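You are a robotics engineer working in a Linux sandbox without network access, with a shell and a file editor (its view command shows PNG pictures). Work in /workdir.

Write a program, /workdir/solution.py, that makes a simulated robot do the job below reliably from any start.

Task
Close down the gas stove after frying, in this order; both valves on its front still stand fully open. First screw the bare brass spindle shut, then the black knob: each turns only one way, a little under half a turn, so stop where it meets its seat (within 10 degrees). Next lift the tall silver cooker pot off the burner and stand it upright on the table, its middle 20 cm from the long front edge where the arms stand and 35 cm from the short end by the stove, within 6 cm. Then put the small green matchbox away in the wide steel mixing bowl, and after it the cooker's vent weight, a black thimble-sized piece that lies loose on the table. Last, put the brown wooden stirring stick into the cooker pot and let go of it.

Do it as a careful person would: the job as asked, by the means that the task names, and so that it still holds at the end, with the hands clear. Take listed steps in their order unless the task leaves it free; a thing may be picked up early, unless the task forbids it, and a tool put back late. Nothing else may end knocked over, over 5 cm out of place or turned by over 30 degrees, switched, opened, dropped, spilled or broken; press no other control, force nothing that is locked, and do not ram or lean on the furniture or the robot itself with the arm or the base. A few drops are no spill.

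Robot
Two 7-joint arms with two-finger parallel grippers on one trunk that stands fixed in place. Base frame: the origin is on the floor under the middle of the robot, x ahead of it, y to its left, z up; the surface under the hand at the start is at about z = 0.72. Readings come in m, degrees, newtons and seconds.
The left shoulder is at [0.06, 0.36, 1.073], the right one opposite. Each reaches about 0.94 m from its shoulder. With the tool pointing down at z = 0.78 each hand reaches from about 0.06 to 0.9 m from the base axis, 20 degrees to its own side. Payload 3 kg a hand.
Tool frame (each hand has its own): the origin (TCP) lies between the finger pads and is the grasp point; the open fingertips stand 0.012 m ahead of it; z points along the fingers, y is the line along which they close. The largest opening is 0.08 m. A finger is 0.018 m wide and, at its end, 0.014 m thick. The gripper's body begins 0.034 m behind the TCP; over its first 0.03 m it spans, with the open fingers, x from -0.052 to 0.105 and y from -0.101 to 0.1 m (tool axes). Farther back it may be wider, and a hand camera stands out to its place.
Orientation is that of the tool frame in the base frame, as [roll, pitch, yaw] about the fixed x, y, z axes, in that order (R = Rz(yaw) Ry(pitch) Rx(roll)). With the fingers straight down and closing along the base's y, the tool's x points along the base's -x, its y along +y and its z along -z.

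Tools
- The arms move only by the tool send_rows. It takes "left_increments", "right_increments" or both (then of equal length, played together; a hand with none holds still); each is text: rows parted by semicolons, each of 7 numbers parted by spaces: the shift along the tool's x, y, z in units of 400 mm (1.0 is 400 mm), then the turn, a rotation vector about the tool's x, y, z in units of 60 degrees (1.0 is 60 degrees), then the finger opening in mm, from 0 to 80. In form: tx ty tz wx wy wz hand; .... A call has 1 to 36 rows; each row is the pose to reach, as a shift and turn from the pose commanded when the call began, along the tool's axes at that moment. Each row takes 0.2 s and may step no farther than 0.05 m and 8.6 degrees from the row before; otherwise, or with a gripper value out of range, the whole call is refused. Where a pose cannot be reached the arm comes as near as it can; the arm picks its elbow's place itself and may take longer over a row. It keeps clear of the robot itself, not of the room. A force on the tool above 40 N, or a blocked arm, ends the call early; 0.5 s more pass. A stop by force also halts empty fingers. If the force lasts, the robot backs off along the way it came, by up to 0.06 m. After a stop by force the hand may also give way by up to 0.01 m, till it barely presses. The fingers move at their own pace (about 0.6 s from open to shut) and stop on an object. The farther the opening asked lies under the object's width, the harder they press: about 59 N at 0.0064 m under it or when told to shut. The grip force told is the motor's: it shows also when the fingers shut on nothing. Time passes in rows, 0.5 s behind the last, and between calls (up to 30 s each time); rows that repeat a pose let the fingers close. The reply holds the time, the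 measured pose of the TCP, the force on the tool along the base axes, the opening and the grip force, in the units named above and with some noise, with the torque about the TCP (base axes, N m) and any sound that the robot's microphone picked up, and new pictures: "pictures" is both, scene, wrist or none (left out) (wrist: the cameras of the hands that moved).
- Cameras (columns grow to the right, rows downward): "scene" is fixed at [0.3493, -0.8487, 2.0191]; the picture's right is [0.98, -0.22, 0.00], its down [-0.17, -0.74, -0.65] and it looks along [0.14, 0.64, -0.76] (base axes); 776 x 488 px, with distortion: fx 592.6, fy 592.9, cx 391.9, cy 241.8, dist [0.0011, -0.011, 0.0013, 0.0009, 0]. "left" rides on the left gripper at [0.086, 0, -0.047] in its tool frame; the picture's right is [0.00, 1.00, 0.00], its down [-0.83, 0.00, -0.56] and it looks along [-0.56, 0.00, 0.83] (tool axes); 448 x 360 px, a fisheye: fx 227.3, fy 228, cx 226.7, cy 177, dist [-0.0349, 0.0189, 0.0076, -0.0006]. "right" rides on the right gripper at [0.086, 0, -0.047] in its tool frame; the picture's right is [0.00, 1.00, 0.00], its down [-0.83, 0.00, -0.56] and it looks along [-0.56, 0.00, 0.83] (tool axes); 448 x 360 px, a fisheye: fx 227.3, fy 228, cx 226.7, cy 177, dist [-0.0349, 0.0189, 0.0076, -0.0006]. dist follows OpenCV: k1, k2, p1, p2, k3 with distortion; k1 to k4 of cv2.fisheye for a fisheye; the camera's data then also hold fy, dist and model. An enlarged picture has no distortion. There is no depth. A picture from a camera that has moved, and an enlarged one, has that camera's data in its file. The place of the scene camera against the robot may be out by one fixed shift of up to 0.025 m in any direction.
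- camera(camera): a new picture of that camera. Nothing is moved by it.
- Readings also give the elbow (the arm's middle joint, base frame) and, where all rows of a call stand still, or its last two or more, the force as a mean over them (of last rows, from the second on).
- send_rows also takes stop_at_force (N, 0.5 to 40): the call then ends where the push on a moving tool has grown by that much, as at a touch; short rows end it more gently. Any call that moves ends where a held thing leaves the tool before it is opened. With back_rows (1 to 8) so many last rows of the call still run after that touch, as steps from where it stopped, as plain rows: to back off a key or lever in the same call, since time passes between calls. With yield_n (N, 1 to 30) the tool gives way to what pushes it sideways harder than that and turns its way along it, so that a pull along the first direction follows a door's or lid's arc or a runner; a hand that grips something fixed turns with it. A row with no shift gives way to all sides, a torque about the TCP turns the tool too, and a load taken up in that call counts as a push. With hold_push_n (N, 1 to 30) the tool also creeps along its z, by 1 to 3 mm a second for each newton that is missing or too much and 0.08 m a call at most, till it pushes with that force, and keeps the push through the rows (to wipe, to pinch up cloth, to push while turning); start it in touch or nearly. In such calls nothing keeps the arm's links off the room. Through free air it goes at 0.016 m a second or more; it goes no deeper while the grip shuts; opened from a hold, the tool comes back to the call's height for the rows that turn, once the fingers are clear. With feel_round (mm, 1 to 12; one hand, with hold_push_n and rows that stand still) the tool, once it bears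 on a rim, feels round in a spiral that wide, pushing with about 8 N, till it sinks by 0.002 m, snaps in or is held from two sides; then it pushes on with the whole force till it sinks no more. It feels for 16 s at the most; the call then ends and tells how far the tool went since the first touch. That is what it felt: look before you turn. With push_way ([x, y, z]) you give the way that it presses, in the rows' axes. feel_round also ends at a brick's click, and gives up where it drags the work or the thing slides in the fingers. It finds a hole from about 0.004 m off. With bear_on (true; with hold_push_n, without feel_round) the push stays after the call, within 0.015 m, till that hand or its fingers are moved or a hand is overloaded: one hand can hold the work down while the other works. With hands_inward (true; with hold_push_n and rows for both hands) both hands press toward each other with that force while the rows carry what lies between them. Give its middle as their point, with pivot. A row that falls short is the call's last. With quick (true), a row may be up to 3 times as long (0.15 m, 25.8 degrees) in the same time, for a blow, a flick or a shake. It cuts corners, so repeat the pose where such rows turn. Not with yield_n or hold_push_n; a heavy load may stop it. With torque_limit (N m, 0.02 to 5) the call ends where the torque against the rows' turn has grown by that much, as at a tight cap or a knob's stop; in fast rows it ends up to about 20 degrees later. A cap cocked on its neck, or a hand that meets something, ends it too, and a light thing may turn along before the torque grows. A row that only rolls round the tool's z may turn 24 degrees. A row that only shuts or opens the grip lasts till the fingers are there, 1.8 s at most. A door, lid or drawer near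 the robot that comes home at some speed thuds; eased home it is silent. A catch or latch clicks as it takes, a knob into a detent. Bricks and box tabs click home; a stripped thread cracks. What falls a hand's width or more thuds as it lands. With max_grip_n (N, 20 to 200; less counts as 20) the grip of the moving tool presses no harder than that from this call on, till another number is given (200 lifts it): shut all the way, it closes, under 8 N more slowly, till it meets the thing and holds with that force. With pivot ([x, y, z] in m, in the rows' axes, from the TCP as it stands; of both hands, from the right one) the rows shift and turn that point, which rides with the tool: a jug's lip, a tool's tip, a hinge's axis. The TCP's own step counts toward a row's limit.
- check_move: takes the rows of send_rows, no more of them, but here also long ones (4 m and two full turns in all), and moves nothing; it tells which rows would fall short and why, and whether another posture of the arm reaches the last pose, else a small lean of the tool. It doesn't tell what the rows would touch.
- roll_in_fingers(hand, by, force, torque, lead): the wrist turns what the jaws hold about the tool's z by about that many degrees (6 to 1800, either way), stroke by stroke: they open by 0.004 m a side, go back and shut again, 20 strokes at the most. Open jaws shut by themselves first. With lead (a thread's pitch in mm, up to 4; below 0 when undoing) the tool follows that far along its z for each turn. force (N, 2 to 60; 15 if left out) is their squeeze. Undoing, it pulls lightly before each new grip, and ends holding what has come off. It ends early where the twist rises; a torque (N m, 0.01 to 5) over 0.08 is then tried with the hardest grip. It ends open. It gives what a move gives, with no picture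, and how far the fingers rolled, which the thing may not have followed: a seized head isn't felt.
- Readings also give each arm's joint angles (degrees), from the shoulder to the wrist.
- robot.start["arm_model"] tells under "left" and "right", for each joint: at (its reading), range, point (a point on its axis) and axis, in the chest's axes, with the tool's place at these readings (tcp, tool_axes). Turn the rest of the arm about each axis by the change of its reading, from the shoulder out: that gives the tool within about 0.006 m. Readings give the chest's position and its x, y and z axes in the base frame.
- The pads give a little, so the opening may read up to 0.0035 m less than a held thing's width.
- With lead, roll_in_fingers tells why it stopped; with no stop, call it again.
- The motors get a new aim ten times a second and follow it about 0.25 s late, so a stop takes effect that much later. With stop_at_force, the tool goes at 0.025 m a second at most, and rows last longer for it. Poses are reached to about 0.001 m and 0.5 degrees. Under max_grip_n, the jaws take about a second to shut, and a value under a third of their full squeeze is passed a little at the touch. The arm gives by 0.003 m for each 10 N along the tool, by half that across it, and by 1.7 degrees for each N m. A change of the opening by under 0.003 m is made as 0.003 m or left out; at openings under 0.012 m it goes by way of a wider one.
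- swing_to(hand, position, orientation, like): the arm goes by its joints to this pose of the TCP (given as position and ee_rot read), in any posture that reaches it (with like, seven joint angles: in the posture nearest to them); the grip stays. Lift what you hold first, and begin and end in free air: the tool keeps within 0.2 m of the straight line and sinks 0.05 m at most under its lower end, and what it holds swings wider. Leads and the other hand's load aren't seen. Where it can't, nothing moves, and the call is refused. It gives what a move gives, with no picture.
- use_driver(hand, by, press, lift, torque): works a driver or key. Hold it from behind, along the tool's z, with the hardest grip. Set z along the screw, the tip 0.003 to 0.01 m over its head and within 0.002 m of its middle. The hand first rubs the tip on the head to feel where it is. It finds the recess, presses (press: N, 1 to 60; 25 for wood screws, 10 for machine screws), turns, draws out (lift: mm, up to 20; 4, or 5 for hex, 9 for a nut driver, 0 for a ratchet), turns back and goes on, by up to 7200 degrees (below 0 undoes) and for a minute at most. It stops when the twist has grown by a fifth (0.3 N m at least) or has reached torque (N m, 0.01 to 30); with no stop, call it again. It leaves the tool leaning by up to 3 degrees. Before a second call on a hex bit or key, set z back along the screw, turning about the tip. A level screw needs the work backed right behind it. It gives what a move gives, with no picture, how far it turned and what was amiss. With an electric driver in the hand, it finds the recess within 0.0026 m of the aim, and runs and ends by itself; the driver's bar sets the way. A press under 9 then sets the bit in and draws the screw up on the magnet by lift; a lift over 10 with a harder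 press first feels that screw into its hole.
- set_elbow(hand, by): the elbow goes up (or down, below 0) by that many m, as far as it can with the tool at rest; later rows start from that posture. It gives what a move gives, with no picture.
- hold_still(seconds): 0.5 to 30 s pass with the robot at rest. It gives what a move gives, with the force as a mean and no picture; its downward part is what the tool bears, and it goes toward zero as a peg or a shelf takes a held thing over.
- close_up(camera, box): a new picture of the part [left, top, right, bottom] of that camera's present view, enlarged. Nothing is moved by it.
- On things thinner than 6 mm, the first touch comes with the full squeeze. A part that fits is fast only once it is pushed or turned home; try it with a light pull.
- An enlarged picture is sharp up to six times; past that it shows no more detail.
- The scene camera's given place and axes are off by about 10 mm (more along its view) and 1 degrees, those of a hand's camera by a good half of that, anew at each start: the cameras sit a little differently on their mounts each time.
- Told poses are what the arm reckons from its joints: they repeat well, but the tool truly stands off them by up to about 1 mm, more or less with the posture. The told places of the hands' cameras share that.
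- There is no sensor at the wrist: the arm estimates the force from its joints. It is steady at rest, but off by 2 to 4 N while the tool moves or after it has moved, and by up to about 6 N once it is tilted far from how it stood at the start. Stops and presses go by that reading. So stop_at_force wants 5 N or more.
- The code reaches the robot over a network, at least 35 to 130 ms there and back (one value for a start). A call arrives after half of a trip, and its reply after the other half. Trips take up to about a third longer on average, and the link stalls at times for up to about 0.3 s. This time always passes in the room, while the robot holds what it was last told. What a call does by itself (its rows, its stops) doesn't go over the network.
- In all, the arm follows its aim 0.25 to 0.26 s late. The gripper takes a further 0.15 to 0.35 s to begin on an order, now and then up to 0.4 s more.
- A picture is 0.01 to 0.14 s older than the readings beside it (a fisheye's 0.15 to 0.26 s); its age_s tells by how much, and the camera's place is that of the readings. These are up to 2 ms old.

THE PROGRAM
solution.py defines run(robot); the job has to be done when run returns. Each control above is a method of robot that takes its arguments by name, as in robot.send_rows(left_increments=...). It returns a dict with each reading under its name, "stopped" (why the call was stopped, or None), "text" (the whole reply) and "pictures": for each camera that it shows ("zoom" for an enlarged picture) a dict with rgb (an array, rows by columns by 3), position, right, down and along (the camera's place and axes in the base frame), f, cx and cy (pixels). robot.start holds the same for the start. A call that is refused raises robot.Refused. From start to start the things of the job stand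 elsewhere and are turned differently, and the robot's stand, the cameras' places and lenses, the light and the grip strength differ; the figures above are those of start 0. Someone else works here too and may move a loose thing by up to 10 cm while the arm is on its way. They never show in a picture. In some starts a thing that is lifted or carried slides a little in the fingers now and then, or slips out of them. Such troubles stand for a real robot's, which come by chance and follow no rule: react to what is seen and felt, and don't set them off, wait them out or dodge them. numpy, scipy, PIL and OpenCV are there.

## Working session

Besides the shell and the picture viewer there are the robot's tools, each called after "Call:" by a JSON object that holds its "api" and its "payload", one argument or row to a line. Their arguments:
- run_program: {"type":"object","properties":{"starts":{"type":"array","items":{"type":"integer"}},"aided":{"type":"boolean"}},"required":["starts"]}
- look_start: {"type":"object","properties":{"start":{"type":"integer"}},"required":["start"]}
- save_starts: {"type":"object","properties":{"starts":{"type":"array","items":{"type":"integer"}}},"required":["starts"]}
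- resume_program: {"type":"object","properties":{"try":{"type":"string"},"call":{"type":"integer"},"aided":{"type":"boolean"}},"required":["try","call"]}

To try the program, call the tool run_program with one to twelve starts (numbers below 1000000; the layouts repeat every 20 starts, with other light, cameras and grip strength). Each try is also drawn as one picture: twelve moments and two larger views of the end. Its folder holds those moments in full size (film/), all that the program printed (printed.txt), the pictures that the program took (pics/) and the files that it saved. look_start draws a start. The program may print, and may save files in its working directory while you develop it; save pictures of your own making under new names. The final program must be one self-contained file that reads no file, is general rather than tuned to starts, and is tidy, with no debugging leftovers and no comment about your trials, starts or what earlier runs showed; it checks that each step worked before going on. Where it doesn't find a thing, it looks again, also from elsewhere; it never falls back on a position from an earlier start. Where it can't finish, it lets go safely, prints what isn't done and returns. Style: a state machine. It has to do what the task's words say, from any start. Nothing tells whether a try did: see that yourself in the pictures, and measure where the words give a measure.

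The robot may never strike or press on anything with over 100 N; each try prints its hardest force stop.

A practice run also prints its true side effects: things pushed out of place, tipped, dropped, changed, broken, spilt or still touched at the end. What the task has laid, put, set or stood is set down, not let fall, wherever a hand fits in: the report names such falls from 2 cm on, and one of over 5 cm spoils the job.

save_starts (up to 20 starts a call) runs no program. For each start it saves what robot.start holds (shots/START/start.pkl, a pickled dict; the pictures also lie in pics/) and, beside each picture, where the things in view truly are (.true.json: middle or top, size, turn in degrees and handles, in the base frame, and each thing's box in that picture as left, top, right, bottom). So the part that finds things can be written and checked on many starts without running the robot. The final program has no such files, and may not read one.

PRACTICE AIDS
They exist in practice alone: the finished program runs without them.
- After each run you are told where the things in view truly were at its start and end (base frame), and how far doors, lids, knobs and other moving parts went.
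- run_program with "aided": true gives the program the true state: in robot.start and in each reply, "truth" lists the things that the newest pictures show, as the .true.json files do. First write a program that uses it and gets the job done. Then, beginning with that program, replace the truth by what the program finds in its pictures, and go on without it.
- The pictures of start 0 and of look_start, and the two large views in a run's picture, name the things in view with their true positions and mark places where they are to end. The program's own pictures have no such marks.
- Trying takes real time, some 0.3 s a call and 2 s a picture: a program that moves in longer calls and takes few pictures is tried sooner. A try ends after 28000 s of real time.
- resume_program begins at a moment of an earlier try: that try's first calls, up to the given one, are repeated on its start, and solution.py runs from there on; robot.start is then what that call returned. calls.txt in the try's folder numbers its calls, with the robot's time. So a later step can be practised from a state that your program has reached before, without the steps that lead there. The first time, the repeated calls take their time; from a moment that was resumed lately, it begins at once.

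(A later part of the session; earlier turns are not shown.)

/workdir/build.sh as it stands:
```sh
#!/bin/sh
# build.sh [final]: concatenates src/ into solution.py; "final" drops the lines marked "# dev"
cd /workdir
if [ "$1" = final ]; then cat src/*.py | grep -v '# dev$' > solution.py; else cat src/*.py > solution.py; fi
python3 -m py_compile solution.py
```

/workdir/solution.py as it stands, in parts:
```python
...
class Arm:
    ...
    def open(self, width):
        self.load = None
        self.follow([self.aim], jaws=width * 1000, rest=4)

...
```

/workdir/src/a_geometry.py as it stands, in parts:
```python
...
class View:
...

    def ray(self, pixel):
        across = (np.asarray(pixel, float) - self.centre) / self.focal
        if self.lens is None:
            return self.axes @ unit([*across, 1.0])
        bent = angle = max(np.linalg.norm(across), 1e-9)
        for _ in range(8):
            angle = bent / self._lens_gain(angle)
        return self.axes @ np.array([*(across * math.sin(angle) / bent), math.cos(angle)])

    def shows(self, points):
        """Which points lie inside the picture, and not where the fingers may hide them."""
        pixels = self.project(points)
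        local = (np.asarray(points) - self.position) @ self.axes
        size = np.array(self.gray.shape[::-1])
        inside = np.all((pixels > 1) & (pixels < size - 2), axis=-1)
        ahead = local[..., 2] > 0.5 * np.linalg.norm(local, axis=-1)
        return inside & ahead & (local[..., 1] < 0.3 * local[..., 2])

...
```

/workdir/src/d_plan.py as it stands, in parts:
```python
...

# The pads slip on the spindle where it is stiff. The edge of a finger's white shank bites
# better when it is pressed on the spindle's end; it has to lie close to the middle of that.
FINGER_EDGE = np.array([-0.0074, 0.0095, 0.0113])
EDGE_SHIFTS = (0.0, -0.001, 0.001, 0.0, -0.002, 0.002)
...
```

```bash
cd /workdir && cat src/b3_things.py src/b4_room.py; sed -n 296,324p src/e_job.py
```

```text
# ---------------------------------------------------------------- things seen from above

POT_HEIGHT, POT_MOUTH, POT_RADIUS, BURNER_HEIGHT = 0.135, 0.096, 0.11, 0.125
BOWL_HEIGHT, BOWL_RIM, BOWL_RADIUS, BOWL_FLOOR = 0.062, 0.071, 0.074, TABLE_Z + 0.004
BOX_SIZE = (0.05, 0.036, 0.015)
WEIGHT_SIZE = (0.019, 0.019, 0.018)
STICK_SIZE = (0.2, 0.024, 0.009)
STICK_WIDTHS = {-0.08: 0.016, -0.035: 0.0186, 0.0: 0.0206, 0.035: 0.0226, 0.08: 0.0232}    # counted from its middle


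class Thing(namedtuple("Thing", "centre heading offset", defaults=[0.0])):
    """The middle of a thing's top, the way its length runs, and how far along that it is best held."""

    @property
    def hold(self):
        return self.centre + level(self.heading) * self.offset


class Plan:
    """A view laid out on a level grid around a point: rows along x, columns along y."""

    def __init__(self, view, middle, reach, grain):
        along_x, along_y = (np.arange(-half, half, grain) for half in np.broadcast_to(reach, 2))
        self.points = middle + along_x[:, None, None] * X + along_y[:, None] * Y
        self.grain = grain
        self.seen = view.shows(self.points)
        rgb = view.sample(self.points).astype(np.float32) + 4
        usual = np.median(rgb[self.seen], axis=0) if self.seen.any() else np.ones(3, np.float32)
        self.rgb = np.where(self.seen[..., None], rgb / usual, np.float32(1))
        self.light = np.log(self.rgb.mean(axis=-1))

    def lookup(self, image, points):
        """The values of an image on this grid under some points."""
        cells = np.round((points - self.points[0, 0])[..., :2] / self.grain).astype(int)
        cells = np.clip(cells, 0, np.subtract(image.shape, 1))
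        return image[cells[..., 0], cells[..., 1]]

    def smooth(self, image, width):
        return cv2.GaussianBlur(np.float32(image), (0, 0), width / self.grain)

    def peaks(self, score, least, spacing):
        """The points of the local maxima over least with their scores, best first."""
        tops = (score == maximum_filter(score, round(spacing / self.grain))) & (score > least) & self.seen
        return sorted(zip(self.points[tops], score[tops]), key=lambda peak: -peak[1])

    def around(self, image, radius, count=12):
        """The values on a circle round every point."""
        steps = [np.round(level(360 * part / count)[:2] * radius / self.grain).astype(int) for part in range(count)]
        return np.stack([np.roll(image, step, (0, 1)) for step in steps])

    def patches(self, mask, gap):
        """The points of each connected part of a mask, across gaps up to this wide."""
        mask = mask & self.seen
        joined = cv2.dilate(mask.astype(np.uint8), np.ones((round(gap / self.grain) + 1,) * 2, np.uint8))
        parts, _ = label(joined)
        sizes = np.bincount(parts[mask])
        return [self.points[mask & (parts == part)] for part in np.argsort(-sizes)[:12] if sizes[part] > 8]


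def first_edge(places, steps, least, window):
    """The first place with a step that is over least and the largest in its window."""
    edges = (steps == maximum_filter(steps, window)) & (steps > least)
    return places[edges][0] if edges.any() else None


def find_table_corner(views):
    """The corner where the table's front edge meets its short end, or None; the last view is near that end."""
    plans = [Plan(view, np.array([0.25, 0.7 * view.position[1], TABLE_Z]), (0.19, 0.28), 0.002) for view in views]
    light = np.hstack([plan.smooth(plan.light, 0.002) for plan in plans])
    steps = np.abs(np.median(light[6:] - light[:-6], axis=1))
    front = first_edge(plans[0].points[3:-3, 0, 0][::-1], steps[::-1], 0.1, 25)
    if front is None:
        return None
    plan = Plan(views[-1], np.array([front + 0.2, 0.45, TABLE_Z]), (0.19, 0.22), 0.002)
    colour = np.log(plan.smooth(plan.rgb, 0.002))
    steps = np.percentile(np.abs(colour[:, 6:] - colour[:, :-6]).max(axis=-1), 35, axis=0)
    end = first_edge(plan.points[0, 3:-3, 1], steps, max(0.12, 0.6 * steps.max()), 5)
    return None if end is None else np.array([front, end, TABLE_Z])


def find_valves(views):
    """Pairs of dark discs side by side on the stove's front, best first, the left one first."""
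    middle = np.array([0.7, 0.1, TABLE_Z + VALVE_HEIGHT + 0.004])
    plans = [Plan(view, middle, (0.2, 0.45), 0.002) for view in views]
    darkness = sum(np.percentile(plan.around(plan.smooth(plan.light, 0.003), 0.038), 15, axis=0)
                   - plan.smooth(plan.light, 0.009) for plan in plans) / len(plans)
    discs = plans[0].peaks(darkness, 0.12, 0.05)[:8]
    pairs = [(min(one, other), left, right) for left, one in discs for right, other in discs
             if abs(left[0] - right[0]) < 0.02 and 0.3 < left[1] - right[1] < 0.43]
    return [(left, right) for _, left, right in sorted(pairs, key=lambda pair: -pair[0])]


def find_rim(view, near, reach, radius):
    """The level circles of this radius at the height of near, best first."""
    grain = max(0.001, np.max(reach) / 200)
    plan = Plan(view, near, np.add(reach, radius + 0.01), grain)
    slope_x, slope_y = np.gradient(plan.smooth(plan.light, grain), grain)
    slope = (slope_x + 1j * slope_y) * cv2.erode(plan.seen.astype(np.uint8), np.ones((7, 7), np.uint8))
    edges = slope ** 2 / (np.abs(slope) ** 2 + 20.0 ** 2)
    span = np.arange(-round(radius / grain) - 5, round(radius / grain) + 6) * grain
    spoke = span[:, None] + 1j * span
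    ring = np.exp(-0.5 * ((np.abs(spoke) - radius) / 0.0015) ** 2)
    kernel = ring / ring.sum() * np.exp(2j * np.angle(spoke))
    score = sum(cv2.filter2D(part(edges), -1, part(kernel), borderType=cv2.BORDER_CONSTANT)
                for part in (np.real, np.imag))
    find_rim.score = [round(float(s), 2) for p, s in plan.peaks(score, 0.1, 0.04)[:3]]  # dev
    return [Thing(point, 0.0) for point, _ in plan.peaks(score, 0.44, 0.02)]


def find_pot(view, near, reach):
    """The pot as it stands on the table."""
    return find_rim(view, at_height(near, TABLE_Z + POT_HEIGHT), reach, POT_MOUTH)


def find_bowl(view, near, reach):
    return find_rim(view, at_height(near, TABLE_Z + BOWL_HEIGHT), reach, BOWL_RIM)


def outline(points):
    """The smallest rectangle round some points: as a Thing, and its length and width."""
    middle, (first, second), angle = cv2.minAreaRect(points[:, :2].astype(np.float32))
    return Thing(at_height(middle, points[0, 2]), angle + 90 * (second > first)), max(first, second), min(first, second)


def is_film(rgb):
    """Where the colours are those of the pink bag."""
    red, green, blue = np.moveaxis(np.float32(rgb), -1, 0)
    return (red > 1.25 * green) & (blue > green) & (red > 75)


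def barest_sides(view, box):
    """Where along the matchbox the fingers meet the least of the bag and of the scraps beside it."""
    places, sides = np.arange(-0.03, 0.0305, 0.001), np.outer((-1, 1), np.arange(0.022, 0.038, 0.001)).ravel()
    strips = places[:, None, None] * level(box.heading) + sides[:, None] * level(box.heading + 90)
    litter = np.zeros(len(places))
    for depth in (0.003, 0.011):
        rgb = view.sample(box.centre + strips - Z * depth)
        gray = rgb.mean(axis=-1)
        litter += np.minimum((gray > 1.8 * np.percentile(gray, 30)).sum(axis=1) / 3, 1) + 3 * is_film(rgb).any(axis=1)
    cost = gaussian_filter1d(np.convolve(litter, np.ones(19) / 19, "same"), 3) + 5 * np.abs(places)
    return places[np.where(np.abs(places) < 0.0125, cost, np.inf).argmin()]


def film_is_caught(view, before, position, axes):
    """Whether the bag shows under the raised fingertips, where an earlier view had none on the table."""
    ahead, aside = np.arange(-0.015, 0.02, 0.001), np.arange(-0.04, 0.04, 0.001)
    points = position + (ahead[:, None, None] * X + aside[:, None] * Y + 0.02 * Z) @ axes.T
    rays = points - view.position
    behind = view.position + rays * (TABLE_Z + 0.008 - view.position[2]) / rays[..., 2:]
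    known = cv2.dilate(np.uint8(is_film(before.sample(behind))), np.ones((7, 7))) > 0
    film_is_caught.score = np.sum(is_film(view.sample(points)) & ~known)  # dev
    return np.sum(is_film(view.sample(points)) & ~known) > 20


def labels(plan, mask):
    """The parts of a mask that have the size of the matchbox's label."""
    boxes = map(outline, plan.patches(mask, 0.004))
    return [box for box, length, width in boxes if 0.032 < length < 0.056 and 0.02 < width < 0.042]


def find_matchbox(view, near, reach):
    """Whatever looks like the matchbox's green label."""
    grain = max(0.0005, np.max(reach) / 300)
    plan = Plan(view, at_height(near, TABLE_Z + BOX_SIZE[2]), np.add(reach, 0.03), grain)
    red, green, blue = cv2.split(plan.smooth(plan.rgb, grain))
    boxes = labels(plan, (green > 1.2 * red) & (green > 1.02 * blue) & (green < 1.6 * blue))
    return [box._replace(offset=barest_sides(view, box)) for box in boxes]


def green_in_bowl(view, centre):
    """Whatever is of the label's size and greener than the bowl's floor; glare makes it pale there."""
    plan = Plan(view, at_height(centre, BOWL_FLOOR + BOX_SIZE[2]), 0.052, 0.0005)
    red, green, blue = cv2.split(plan.smooth(plan.rgb, plan.grain))
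    return labels(plan, (green > 1.12 * red) & (green > 1.02 * blue) & (radius_from(centre, plan.points) < 0.05))


def brown_bars(view, middle, reach):
    """Narrow brown things at the height of middle, with their lengths; their headings run to the wider end."""
    plan = Plan(view, middle, reach, max(0.001, np.max(reach) / 400))
    red, green, blue = cv2.split(plan.smooth(plan.rgb, plan.grain))
    brown = (red > 1.18 * green + 0.03) & (green > blue)
    for points in plan.patches(binary_opening(brown, np.ones((6, 6))), 0.004):
        mean = points.mean(axis=0)
        way = np.linalg.svd(points - mean, full_matrices=False)[2][0]
        along, across = (points - mean) @ way, (points - mean) @ np.cross(Z, way)
        halfway = (along.max() + along.min()) / 2
        if across.std() < 0.009:
            yield Thing(mean + way * halfway, heading(way if halfway < 0 else -way)), np.ptp(along)


def find_stick(view, near, reach):
    """Whatever has the stick's colour and length."""
    bars = brown_bars(view, at_height(near, TABLE_Z + 0.006), np.add(reach, 0.11))
    return [bar for bar, length in bars if abs(length - STICK_SIZE[0]) < 0.025]


ALONE = 0.15


def dark_spots(view, near, reach):
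    """Points where something of the weight's size is darker than both sides of it, whichever way; best first.

    Those that stand alone score over ALONE, those among bright or coloured things less.
    """
    plan = Plan(view, at_height(near, TABLE_Z + 0.01), np.add(reach, 0.03), max(0.001, np.max(reach) / 300))
    middle = plan.smooth(plan.light, 0.005)
    ring = plan.around(middle, 0.021, 16)
    darker = np.tanh((np.mean(np.split(np.minimum(ring, 0.2), 2), axis=0).min(axis=0) - middle) / 0.6)
    company = np.maximum(ring.max(axis=0) - 0.3, 0) + np.ptp(np.log(plan.smooth(plan.rgb, 0.012)), axis=-1)
    return plan.peaks(np.maximum(darker - 2 * company - 0.15, ALONE * darker), 0.3 * ALONE, 0.03)


def black_in_bowl(view, centre):
    """Whatever is of the weight's size and much darker than the bowl's floor round it."""
    plan = Plan(view, at_height(centre, BOWL_FLOOR + 0.01), 0.07, 0.001)
    ring = np.percentile(plan.around(plan.smooth(plan.light, 0.001), 0.014, 16), 25, axis=0)
    darkness = (ring - plan.smooth(plan.light, 0.004)) * (radius_from(centre, plan.points) < 0.045)
    black_in_bowl.score = darkness.max()  # dev
    return [Thing(point, 0.0) for point, _ in plan.peaks(darkness, 0.6, 0.02)]


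def find_weight(view, near, least, reach=0.015):
    """Whatever looks like the standing vent weight in an enlarged picture: a dark ring round a black bore."""
    plan = Plan(view, at_height(near, TABLE_Z + WEIGHT_SIZE[2]), np.add(reach, 0.025), 0.0004)
    light, close = plan.smooth(plan.light, 0.0006), radius_from(near, plan.points) < reach
    bore, ring, body, table = (np.percentile(plan.around(light, radius), share, axis=0)
                               for radius, share in ((0.0025, 70), (0.0058, 20), (0.0075, 60), (0.018, 50)))
    score = plan.smooth(np.where((body < table) & close, ring - bore, 0), 0.0006)
    find_weight.score = [round(float(s), 2) for p, s in plan.peaks(score, 0.2, 0.02)[:3]]  # dev
    return [Thing(point, 0.0) for point, _ in plan.peaks(score, least, 0.02)]


def find_fallen_weight(view, near, reach=0.02):
    """Whatever looks like the weight on its side or its head in an enlarged picture: dark, with a sharp outline."""
    plan = Plan(view, at_height(near, TABLE_Z + WEIGHT_SIZE[2] / 2), reach + 0.025, 0.0004)
    light, close = plan.smooth(plan.light, 0.0004), radius_from(near, plan.points) < reach
    slope = np.minimum(np.hypot(*np.gradient(light)) / 0.06, 1)
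    edges = np.max([plan.around(slope, radius, 24) for radius in np.arange(0.008, 0.0135, 0.0008)], axis=0)
    table, brightest = np.percentile(plan.around(light, 0.018, 24), (60, 92), axis=0)
    alone = (table - plan.smooth(light, 0.004) > 0.1) & (brightest - table < 0.3)
    score = plan.smooth(edges.mean(axis=0) * (alone & close), 0.002)
    find_weight.score = ('fallen', [round(float(s), 2) for p, s in plan.peaks(score, 0.2, 0.02)[:3]])  # dev
    return [Thing(point + Z * WEIGHT_SIZE[2] / 2, 0.0) for point, _ in plan.peaks(score, 0.68, 0.02)]


# ---------------------------------------------------------------- room for the hand

def block(xs, ys, zs, spacing=0.007):
    """Points on the faces of a box."""
    spans = [np.linspace(low, high, math.ceil(abs(high - low) / spacing) + 1) for low, high in (xs, ys, zs)]
    points = np.stack(np.meshgrid(*spans, indexing="ij"), -1)
    inner = np.zeros(points.shape[:3], bool)
    inner[1:-1, 1:-1, 1:-1] = True
    return points[~inner]


def cube(middle, half):
    """The corners of a cube."""
    return middle + block(*[(-half, half)] * 3, spacing=1)


HAND_BODY = np.vstack([block((-0.018, 0.018), (-0.102, 0.102), (-0.034, -0.034)),
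                       block((-0.022, 0.022), (-0.102, 0.102), (-0.042, -0.042)),
                       block((-0.031, 0.031), (-0.102, 0.102), (-0.060, -0.100), 0.016),
                       block((-0.052, -0.030), (-0.014, 0.014), (-0.043, -0.078), 0.012),
                       block((0.073, 0.107), (-0.013, 0.013), (-0.040, -0.073), 0.012),
                       block((-0.040, 0.040), (-0.040, 0.040), (-0.110, -0.170), 0.03)])
FINGER = np.vstack([block((-0.009, 0.009), (0.0, 0.015), (0.012, -0.006)),
                    block((-0.010, 0.010), (0.010, 0.026), (-0.018, -0.030), 0.01)])


def hand_points(opening):
    """Points on the gripper, in the tool frame."""
    finger = FINGER + Y * opening / 2
    return np.vstack([HAND_BODY, finger, finger * [1, -1, 1]])


Vessel = namedtuple("Vessel", "floor mouth radius")      # its radii: inside below, inside above, outside
VESSELS = {"pot": Vessel(0.088, 0.095, POT_RADIUS), "bowl": Vessel(0.047, 0.070, BOWL_RADIUS)}
SIZES = {"matchbox": BOX_SIZE, "weight": WEIGHT_SIZE, "stick": STICK_SIZE}


def side_gap(name, thing, points):
    """How far points are from a thing, seen from above."""
    if name in VESSELS:
        return radius_from(thing.centre, points) - VESSELS[name].radius
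    local = np.abs((points - thing.centre) @ turn(Z, thing.heading))[..., :2] - np.divide(SIZES[name][:2], 2)
    return np.linalg.norm(np.maximum(local, 0), axis=-1) + np.minimum(local.max(axis=-1), 0)


def thing_points(name, thing):
    """Points on a small thing that lies on the table."""
    length, width, height = SIZES[name]
    return thing.centre + block((-length / 2, length / 2), (-width / 2, width / 2), (-height, 0), 0.012) \
        @ turn(Z, thing.heading).T


def lift_over_wall(name, thing, points, margin):
    """How much higher points must be to stay off the wall of a vessel."""
    floor, mouth, outside = VESSELS[name]
    radius, rim = radius_from(thing.centre, points), thing.centre[2]
    wall = np.interp(radius + margin, [floor, mouth], [TABLE_Z, rim + margin])
    return (wall - points[:, 2])[radius < outside + margin].max(initial=0.0)


class Kitchen:
    """What is known of the table, the stove and the things."""

    def __init__(self):
        self.corner = None
        self.stove_front = None
        self.valves = {}
        self.things = {}
        self.box_in_bowl = None          # counted from the bowl's middle
        self.floor = self.heights = self.spare = None
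        self.blocked = []                # how the tool was turned when it met something on its way down

    @property
    def pot_goal(self):
        return at_height(self.corner + [POT_FROM_FRONT, -POT_FROM_END, 0], TABLE_Z + POT_HEIGHT)

    def on_table(self, points, margin):
        return ((points[..., 0] > self.corner[0] + margin) & (points[..., 1] < self.corner[1] - margin)
                & (points[..., 0] < self.stove_front - margin))

    def may_lie(self, name, point):
        """Whether a thing can lie at a point: on the table, and not where another one is."""
        foot = VESSELS[name].floor if name in VESSELS else 0.0
        return self.on_table(point, foot - 0.012) and point[0] < self.stove_front - 0.02 - foot and all(
            side_gap(other, thing, point) > 0 for other, thing in self.things.items() if other != name)

    def is_open(self, point):
        """Whether a point is on the table top, and off the other things there."""
        return self.on_table(point, 0.008) and self.floor.lookup(self.spare, point) > 0.008

    def is_crowded(self, point):
        """Whether other things are known to stand round a point."""
        ring = point + np.array([level(angle) * 0.03 for angle in range(0, 360, 20)])
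        return self.floor is not None and np.mean(self.floor.lookup(self.spare, ring) == 0) > 0.3

    def stove_gap(self, points):
        """The distances from the stove: its leaning panel, the two valves and the cooktop over the knob."""
        spindle, knob = self.valves["spindle"], self.valves["knob"]
        ahead, above = self.stove_front - points[:, 0], points[:, 2] - STOVE_TOP
        panel = np.max([ahead, above, (points - spindle) @ PANEL_OUT], axis=0)
        cooktop = np.max([ahead, above, points[:, 1] - (spindle[1] + knob[1]) / 2], axis=0)
        valves = [np.linalg.norm(points - foot - PANEL_OUT * 0.008, axis=1) - radius
                  for foot, radius in ((spindle, 0.016), (knob, 0.028))]
        return np.min([panel, cooktop, *valves], axis=0)

    def gap(self, points, without=(), things=None):
        """The least distance of points from the stove and the things of the job."""
        gaps = [self.stove_gap(points).min()]
        for name, thing in (things or self.things).items():
            if name not in without:
                gaps.append(np.maximum(side_gap(name, thing, points), points[:, 2] - thing.centre[2]).min())
        return min(gaps)

    def bare_table(self, plan):
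        """Where a view shows the open table top."""
        tint = np.ptp(np.log(plan.smooth(plan.rgb, 0.003)), axis=-1)
        rough = np.hypot(*np.gradient(plan.light))
        odd = (tint > 0.3) | (rough > 0.13) | (plan.light > 0.55) | (plan.light < -1.15)
        odd = binary_closing(odd & self.on_table(plan.points, 0.02), np.ones((5, 5)))
        shown = plan.seen & (plan.points[..., 0] < self.stove_front - 0.025)
        parts, _ = label(shown & ~binary_opening(odd, np.ones((2, 2))))
        largest = np.bincount(parts[parts > 0], minlength=2).argmax()
        return shown & ~binary_opening((parts != largest) & shown, np.ones((3, 3)))

    def map_clutter(self, views):
        """Note how high other things may stand on the table: nothing is on a line of sight to its bare top."""
        plans = [Plan(view, np.array([0.5, -0.1, TABLE_Z]), (0.4, 0.75), 0.004) for view in views]
        bare = [self.bare_table(plan) for plan in plans]
        self.floor = plans[0]
        self.heights = np.zeros(self.floor.seen.shape)
        for height in np.arange(0.01, CLUTTER_HEIGHT, 0.01):
            points = self.floor.points + Z * height
            free = [self.floor.lookup(mask, view.position + (points - view.position) * above / (above - height))
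                    for view, mask in zip(views, bare) for above in [view.position[2] - TABLE_Z]]
            self.heights[~np.any(free, axis=0)] = height
        for name, thing in self.things.items():
            self.heights[side_gap(name, thing, self.floor.points) < (0.025 if name in VESSELS else 0.008)] = 0
        self.heights[~self.on_table(self.floor.points, 0.025)] = 0
        self.spare = distance_transform_edt(self.heights < 0.025) * self.floor.grain

    def was_blocked(self, axes):
        return sum(angle_between(axes, other) < 40 for other in self.blocked)

    def clutter(self, points):
        """The cost of having these points so deep in the other things on the table, or so close to them."""
        steps = np.array([level(angle) * 0.012 for angle in range(0, 360, 90)])
        heights = self.floor.lookup(self.heights, points + steps[:, None])
        return np.sqrt(np.sum(np.clip(TABLE_Z + heights - points[:, 2], 0, 0.04) / 0.16))


        self.slot = mark.angle

    def look_at_pot(self, arm, near):
        """The pot, seen from over its near side; it stands on the burner or on the table."""
        view = arm.look_from(near + [-0.17, 0, 0.24], downward(0, 0))
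        pot = next(iter(find_rim(view, near, 0.14, POT_MOUTH)), None)
        log('pot', pot, find_rim.score)  # dev
        if pot is not None:
            self.kitchen.things["pot"] = pot
        return pot

    # -- handling

    def use(self, arm, at=None):
        """Get the other arm out of this one's way, which leads to a point if one is given."""
        other = self.right if arm is self.left else self.left
        other.park(lean_back=at is not None and apart(at, other.shoulder) < 0.35)
        return arm

    def holder(self, name):
        return next((arm for arm in self.arms if arm.holds == name), None)

    def takers(self, name):
        """Each arm with its cost of bringing a thing to its vessel."""
        bowl = self.kitchen.things.get("bowl")
        over = bowl.centre if bowl and VESSEL_OF[name] == "bowl" else self.kitchen.pot_goal
        return {arm: min(arm.strain(over, downward(arm.easy_yaw(over))), 2) + 5 * (arm is self.falls_short.get(name))
                for arm in self.arms}
```

```bash
cd /workdir && python3 - <<'E'
p='src/d_plan.py'; s=open(p).read()
a="""# The pads slip on the spindle where it is stiff. The edge of a finger's white shank bites
# better when it is pressed on the spindle's end; it has to lie close to the middle of that.
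"""
b="""# Where the spindle is too stiff for a pinch, the edge of a finger's white shank turns it,
# pressed on the middle of its end.
"""
assert a in s; open(p,'w').write(s.replace(a,b))
E
./build.sh final; wc solution.py; grep -n '# dev\|[^.]log(\|open(' solution.py | grep -v 'arm.open(\|def open\|is_open\|self.open' ; awk 'length>120' solution.py | wc -l; python3 -m pyflakes solution.py 2>&1 | head; python3 - <<'E'
import ast,builtins,collections
s=open('/workdir/solution.py').read(); t=ast.parse(s)
defs=set(); uses=collections.Counter()
for n in ast.walk(t):
    if isinstance(n,(ast.FunctionDef,ast.ClassDef)): defs.add(n.name)
    elif isinstance(n,ast.Name):
        (defs.add(n.id) if isinstance(n.ctx,ast.Store) else uses.update([n.id]))
    elif isinstance(n,ast.arg): defs.add(n.arg)
    elif isinstance(n,ast.alias): defs.add(n.asname or n.name)
    elif isinstance(n,ast.ExceptHandler) and n.name: defs.add(n.name)
    elif isinstance(n,ast.Attribute): uses.update([n.attr])
print('undefined',[n.id for n in ast.walk(t) if isinstance(n,ast.Name) and n.id not in defs and not hasattr(builtins,n.id)])
print('unused',[d for d in defs if d not in uses])
E
grep -n '#' solution.py | cut -c1-150; cp solution.py /tmp/final_065.py
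```

```text
 1684  9845 82630 solution.py
0
python3.13: No module named pyflakes
undefined []
unused ['calibrate', 'weight', 'survey', '__init__', '_', 'stick', 'matchbox', 'ray', 'review', 'make_room']
21:DOWN = np.diag([-1.0, 1.0, -1.0])       # fingers down, camera on the robot's side
30:POT_RELEASE = 0.065                     # wide enough to clear the lugs on its rim
31:RELEASE = 0.009                         # how much wider the fingers open to let go
34:# ---------------------------------------------------------------- geometry
144:# ---------------------------------------------------------------- edges
167:# The two borders between a finger's black pad and its white shank, in the tool
168:# frame, with y counted from the pad's face.
216:# ---------------------------------------------------------------- the valves
218:PANEL_OUT = turn(Y, 32) @ -X             # the stove's front leans back; the valves stand square to it
220:VALVE_HEIGHT = 0.068                     # of their feet over the table
280:# ---------------------------------------------------------------- things seen from above
287:STICK_WIDTHS = {-0.08: 0.016, -0.035: 0.0186, 0.0: 0.0206, 0.035: 0.0226, 0.08: 0.0232}    # counted from its middle
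520:# ---------------------------------------------------------------- room for the hand
552:Vessel = namedtuple("Vessel", "floor mouth radius")      # its radii: inside below, inside above, outside
588:        self.box_in_bowl = None          # counted from the bowl's middle
590:        self.blocked = []                # how the tool was turned when it met something on its way down
670:# ---------------------------------------------------------------- the arms
680:Load = namedtuple("Load", "name points width axes")      # points in the tool frame; the tool's axes as it took it
681:UPRIGHT = [0, -19, -47, 116, -14, 78, -42]               # the joint angles of a parked arm
894:# ---------------------------------------------------------------- planning
897:Grip = namedtuple("Grip", "play slack force")    # how much wider it opens, how much its width may be off, newtons
1057:# Where the spindle is too stiff for a pinch, the edge of a finger's white shank turns it,
1058:# pressed on the middle of its end.
1070:# The knob sits too deep under the cooktop for a grip, so a corner of the shut
1071:# fingers pushes its fin round: one corner for the first stroke, another for the rest.
1076:PUSH_RADII = (0.013, 0.0145, 0.0155)     # further out gives more leverage, but less hold
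1091:# ---------------------------------------------------------------- the job
1098:LOOKOUTS = {"pot": 0.24, "bowl": 0.18}                   # the camera's height over the rim
1134:    # -- the states
1264:    # -- looking
1383:    # -- handling
1655:    # -- when something has gone wrong
```

```bash
cd /workdir && python3 - <<'E'
p='src/a_geometry.py'; s=open(p).read()
i=s.index("    def ray(self"); j=s.index("    def shows(self")
open('dev/ray_removed.txt','w').write(s[i:j])
open(p,'w').write(s[:i]+s[j:])
E
./build.sh final; grep -n '\.ray(' solution.py; wc -l solution.py; cp solution.py /tmp/final_065.py
```

```text
1675 solution.py
```

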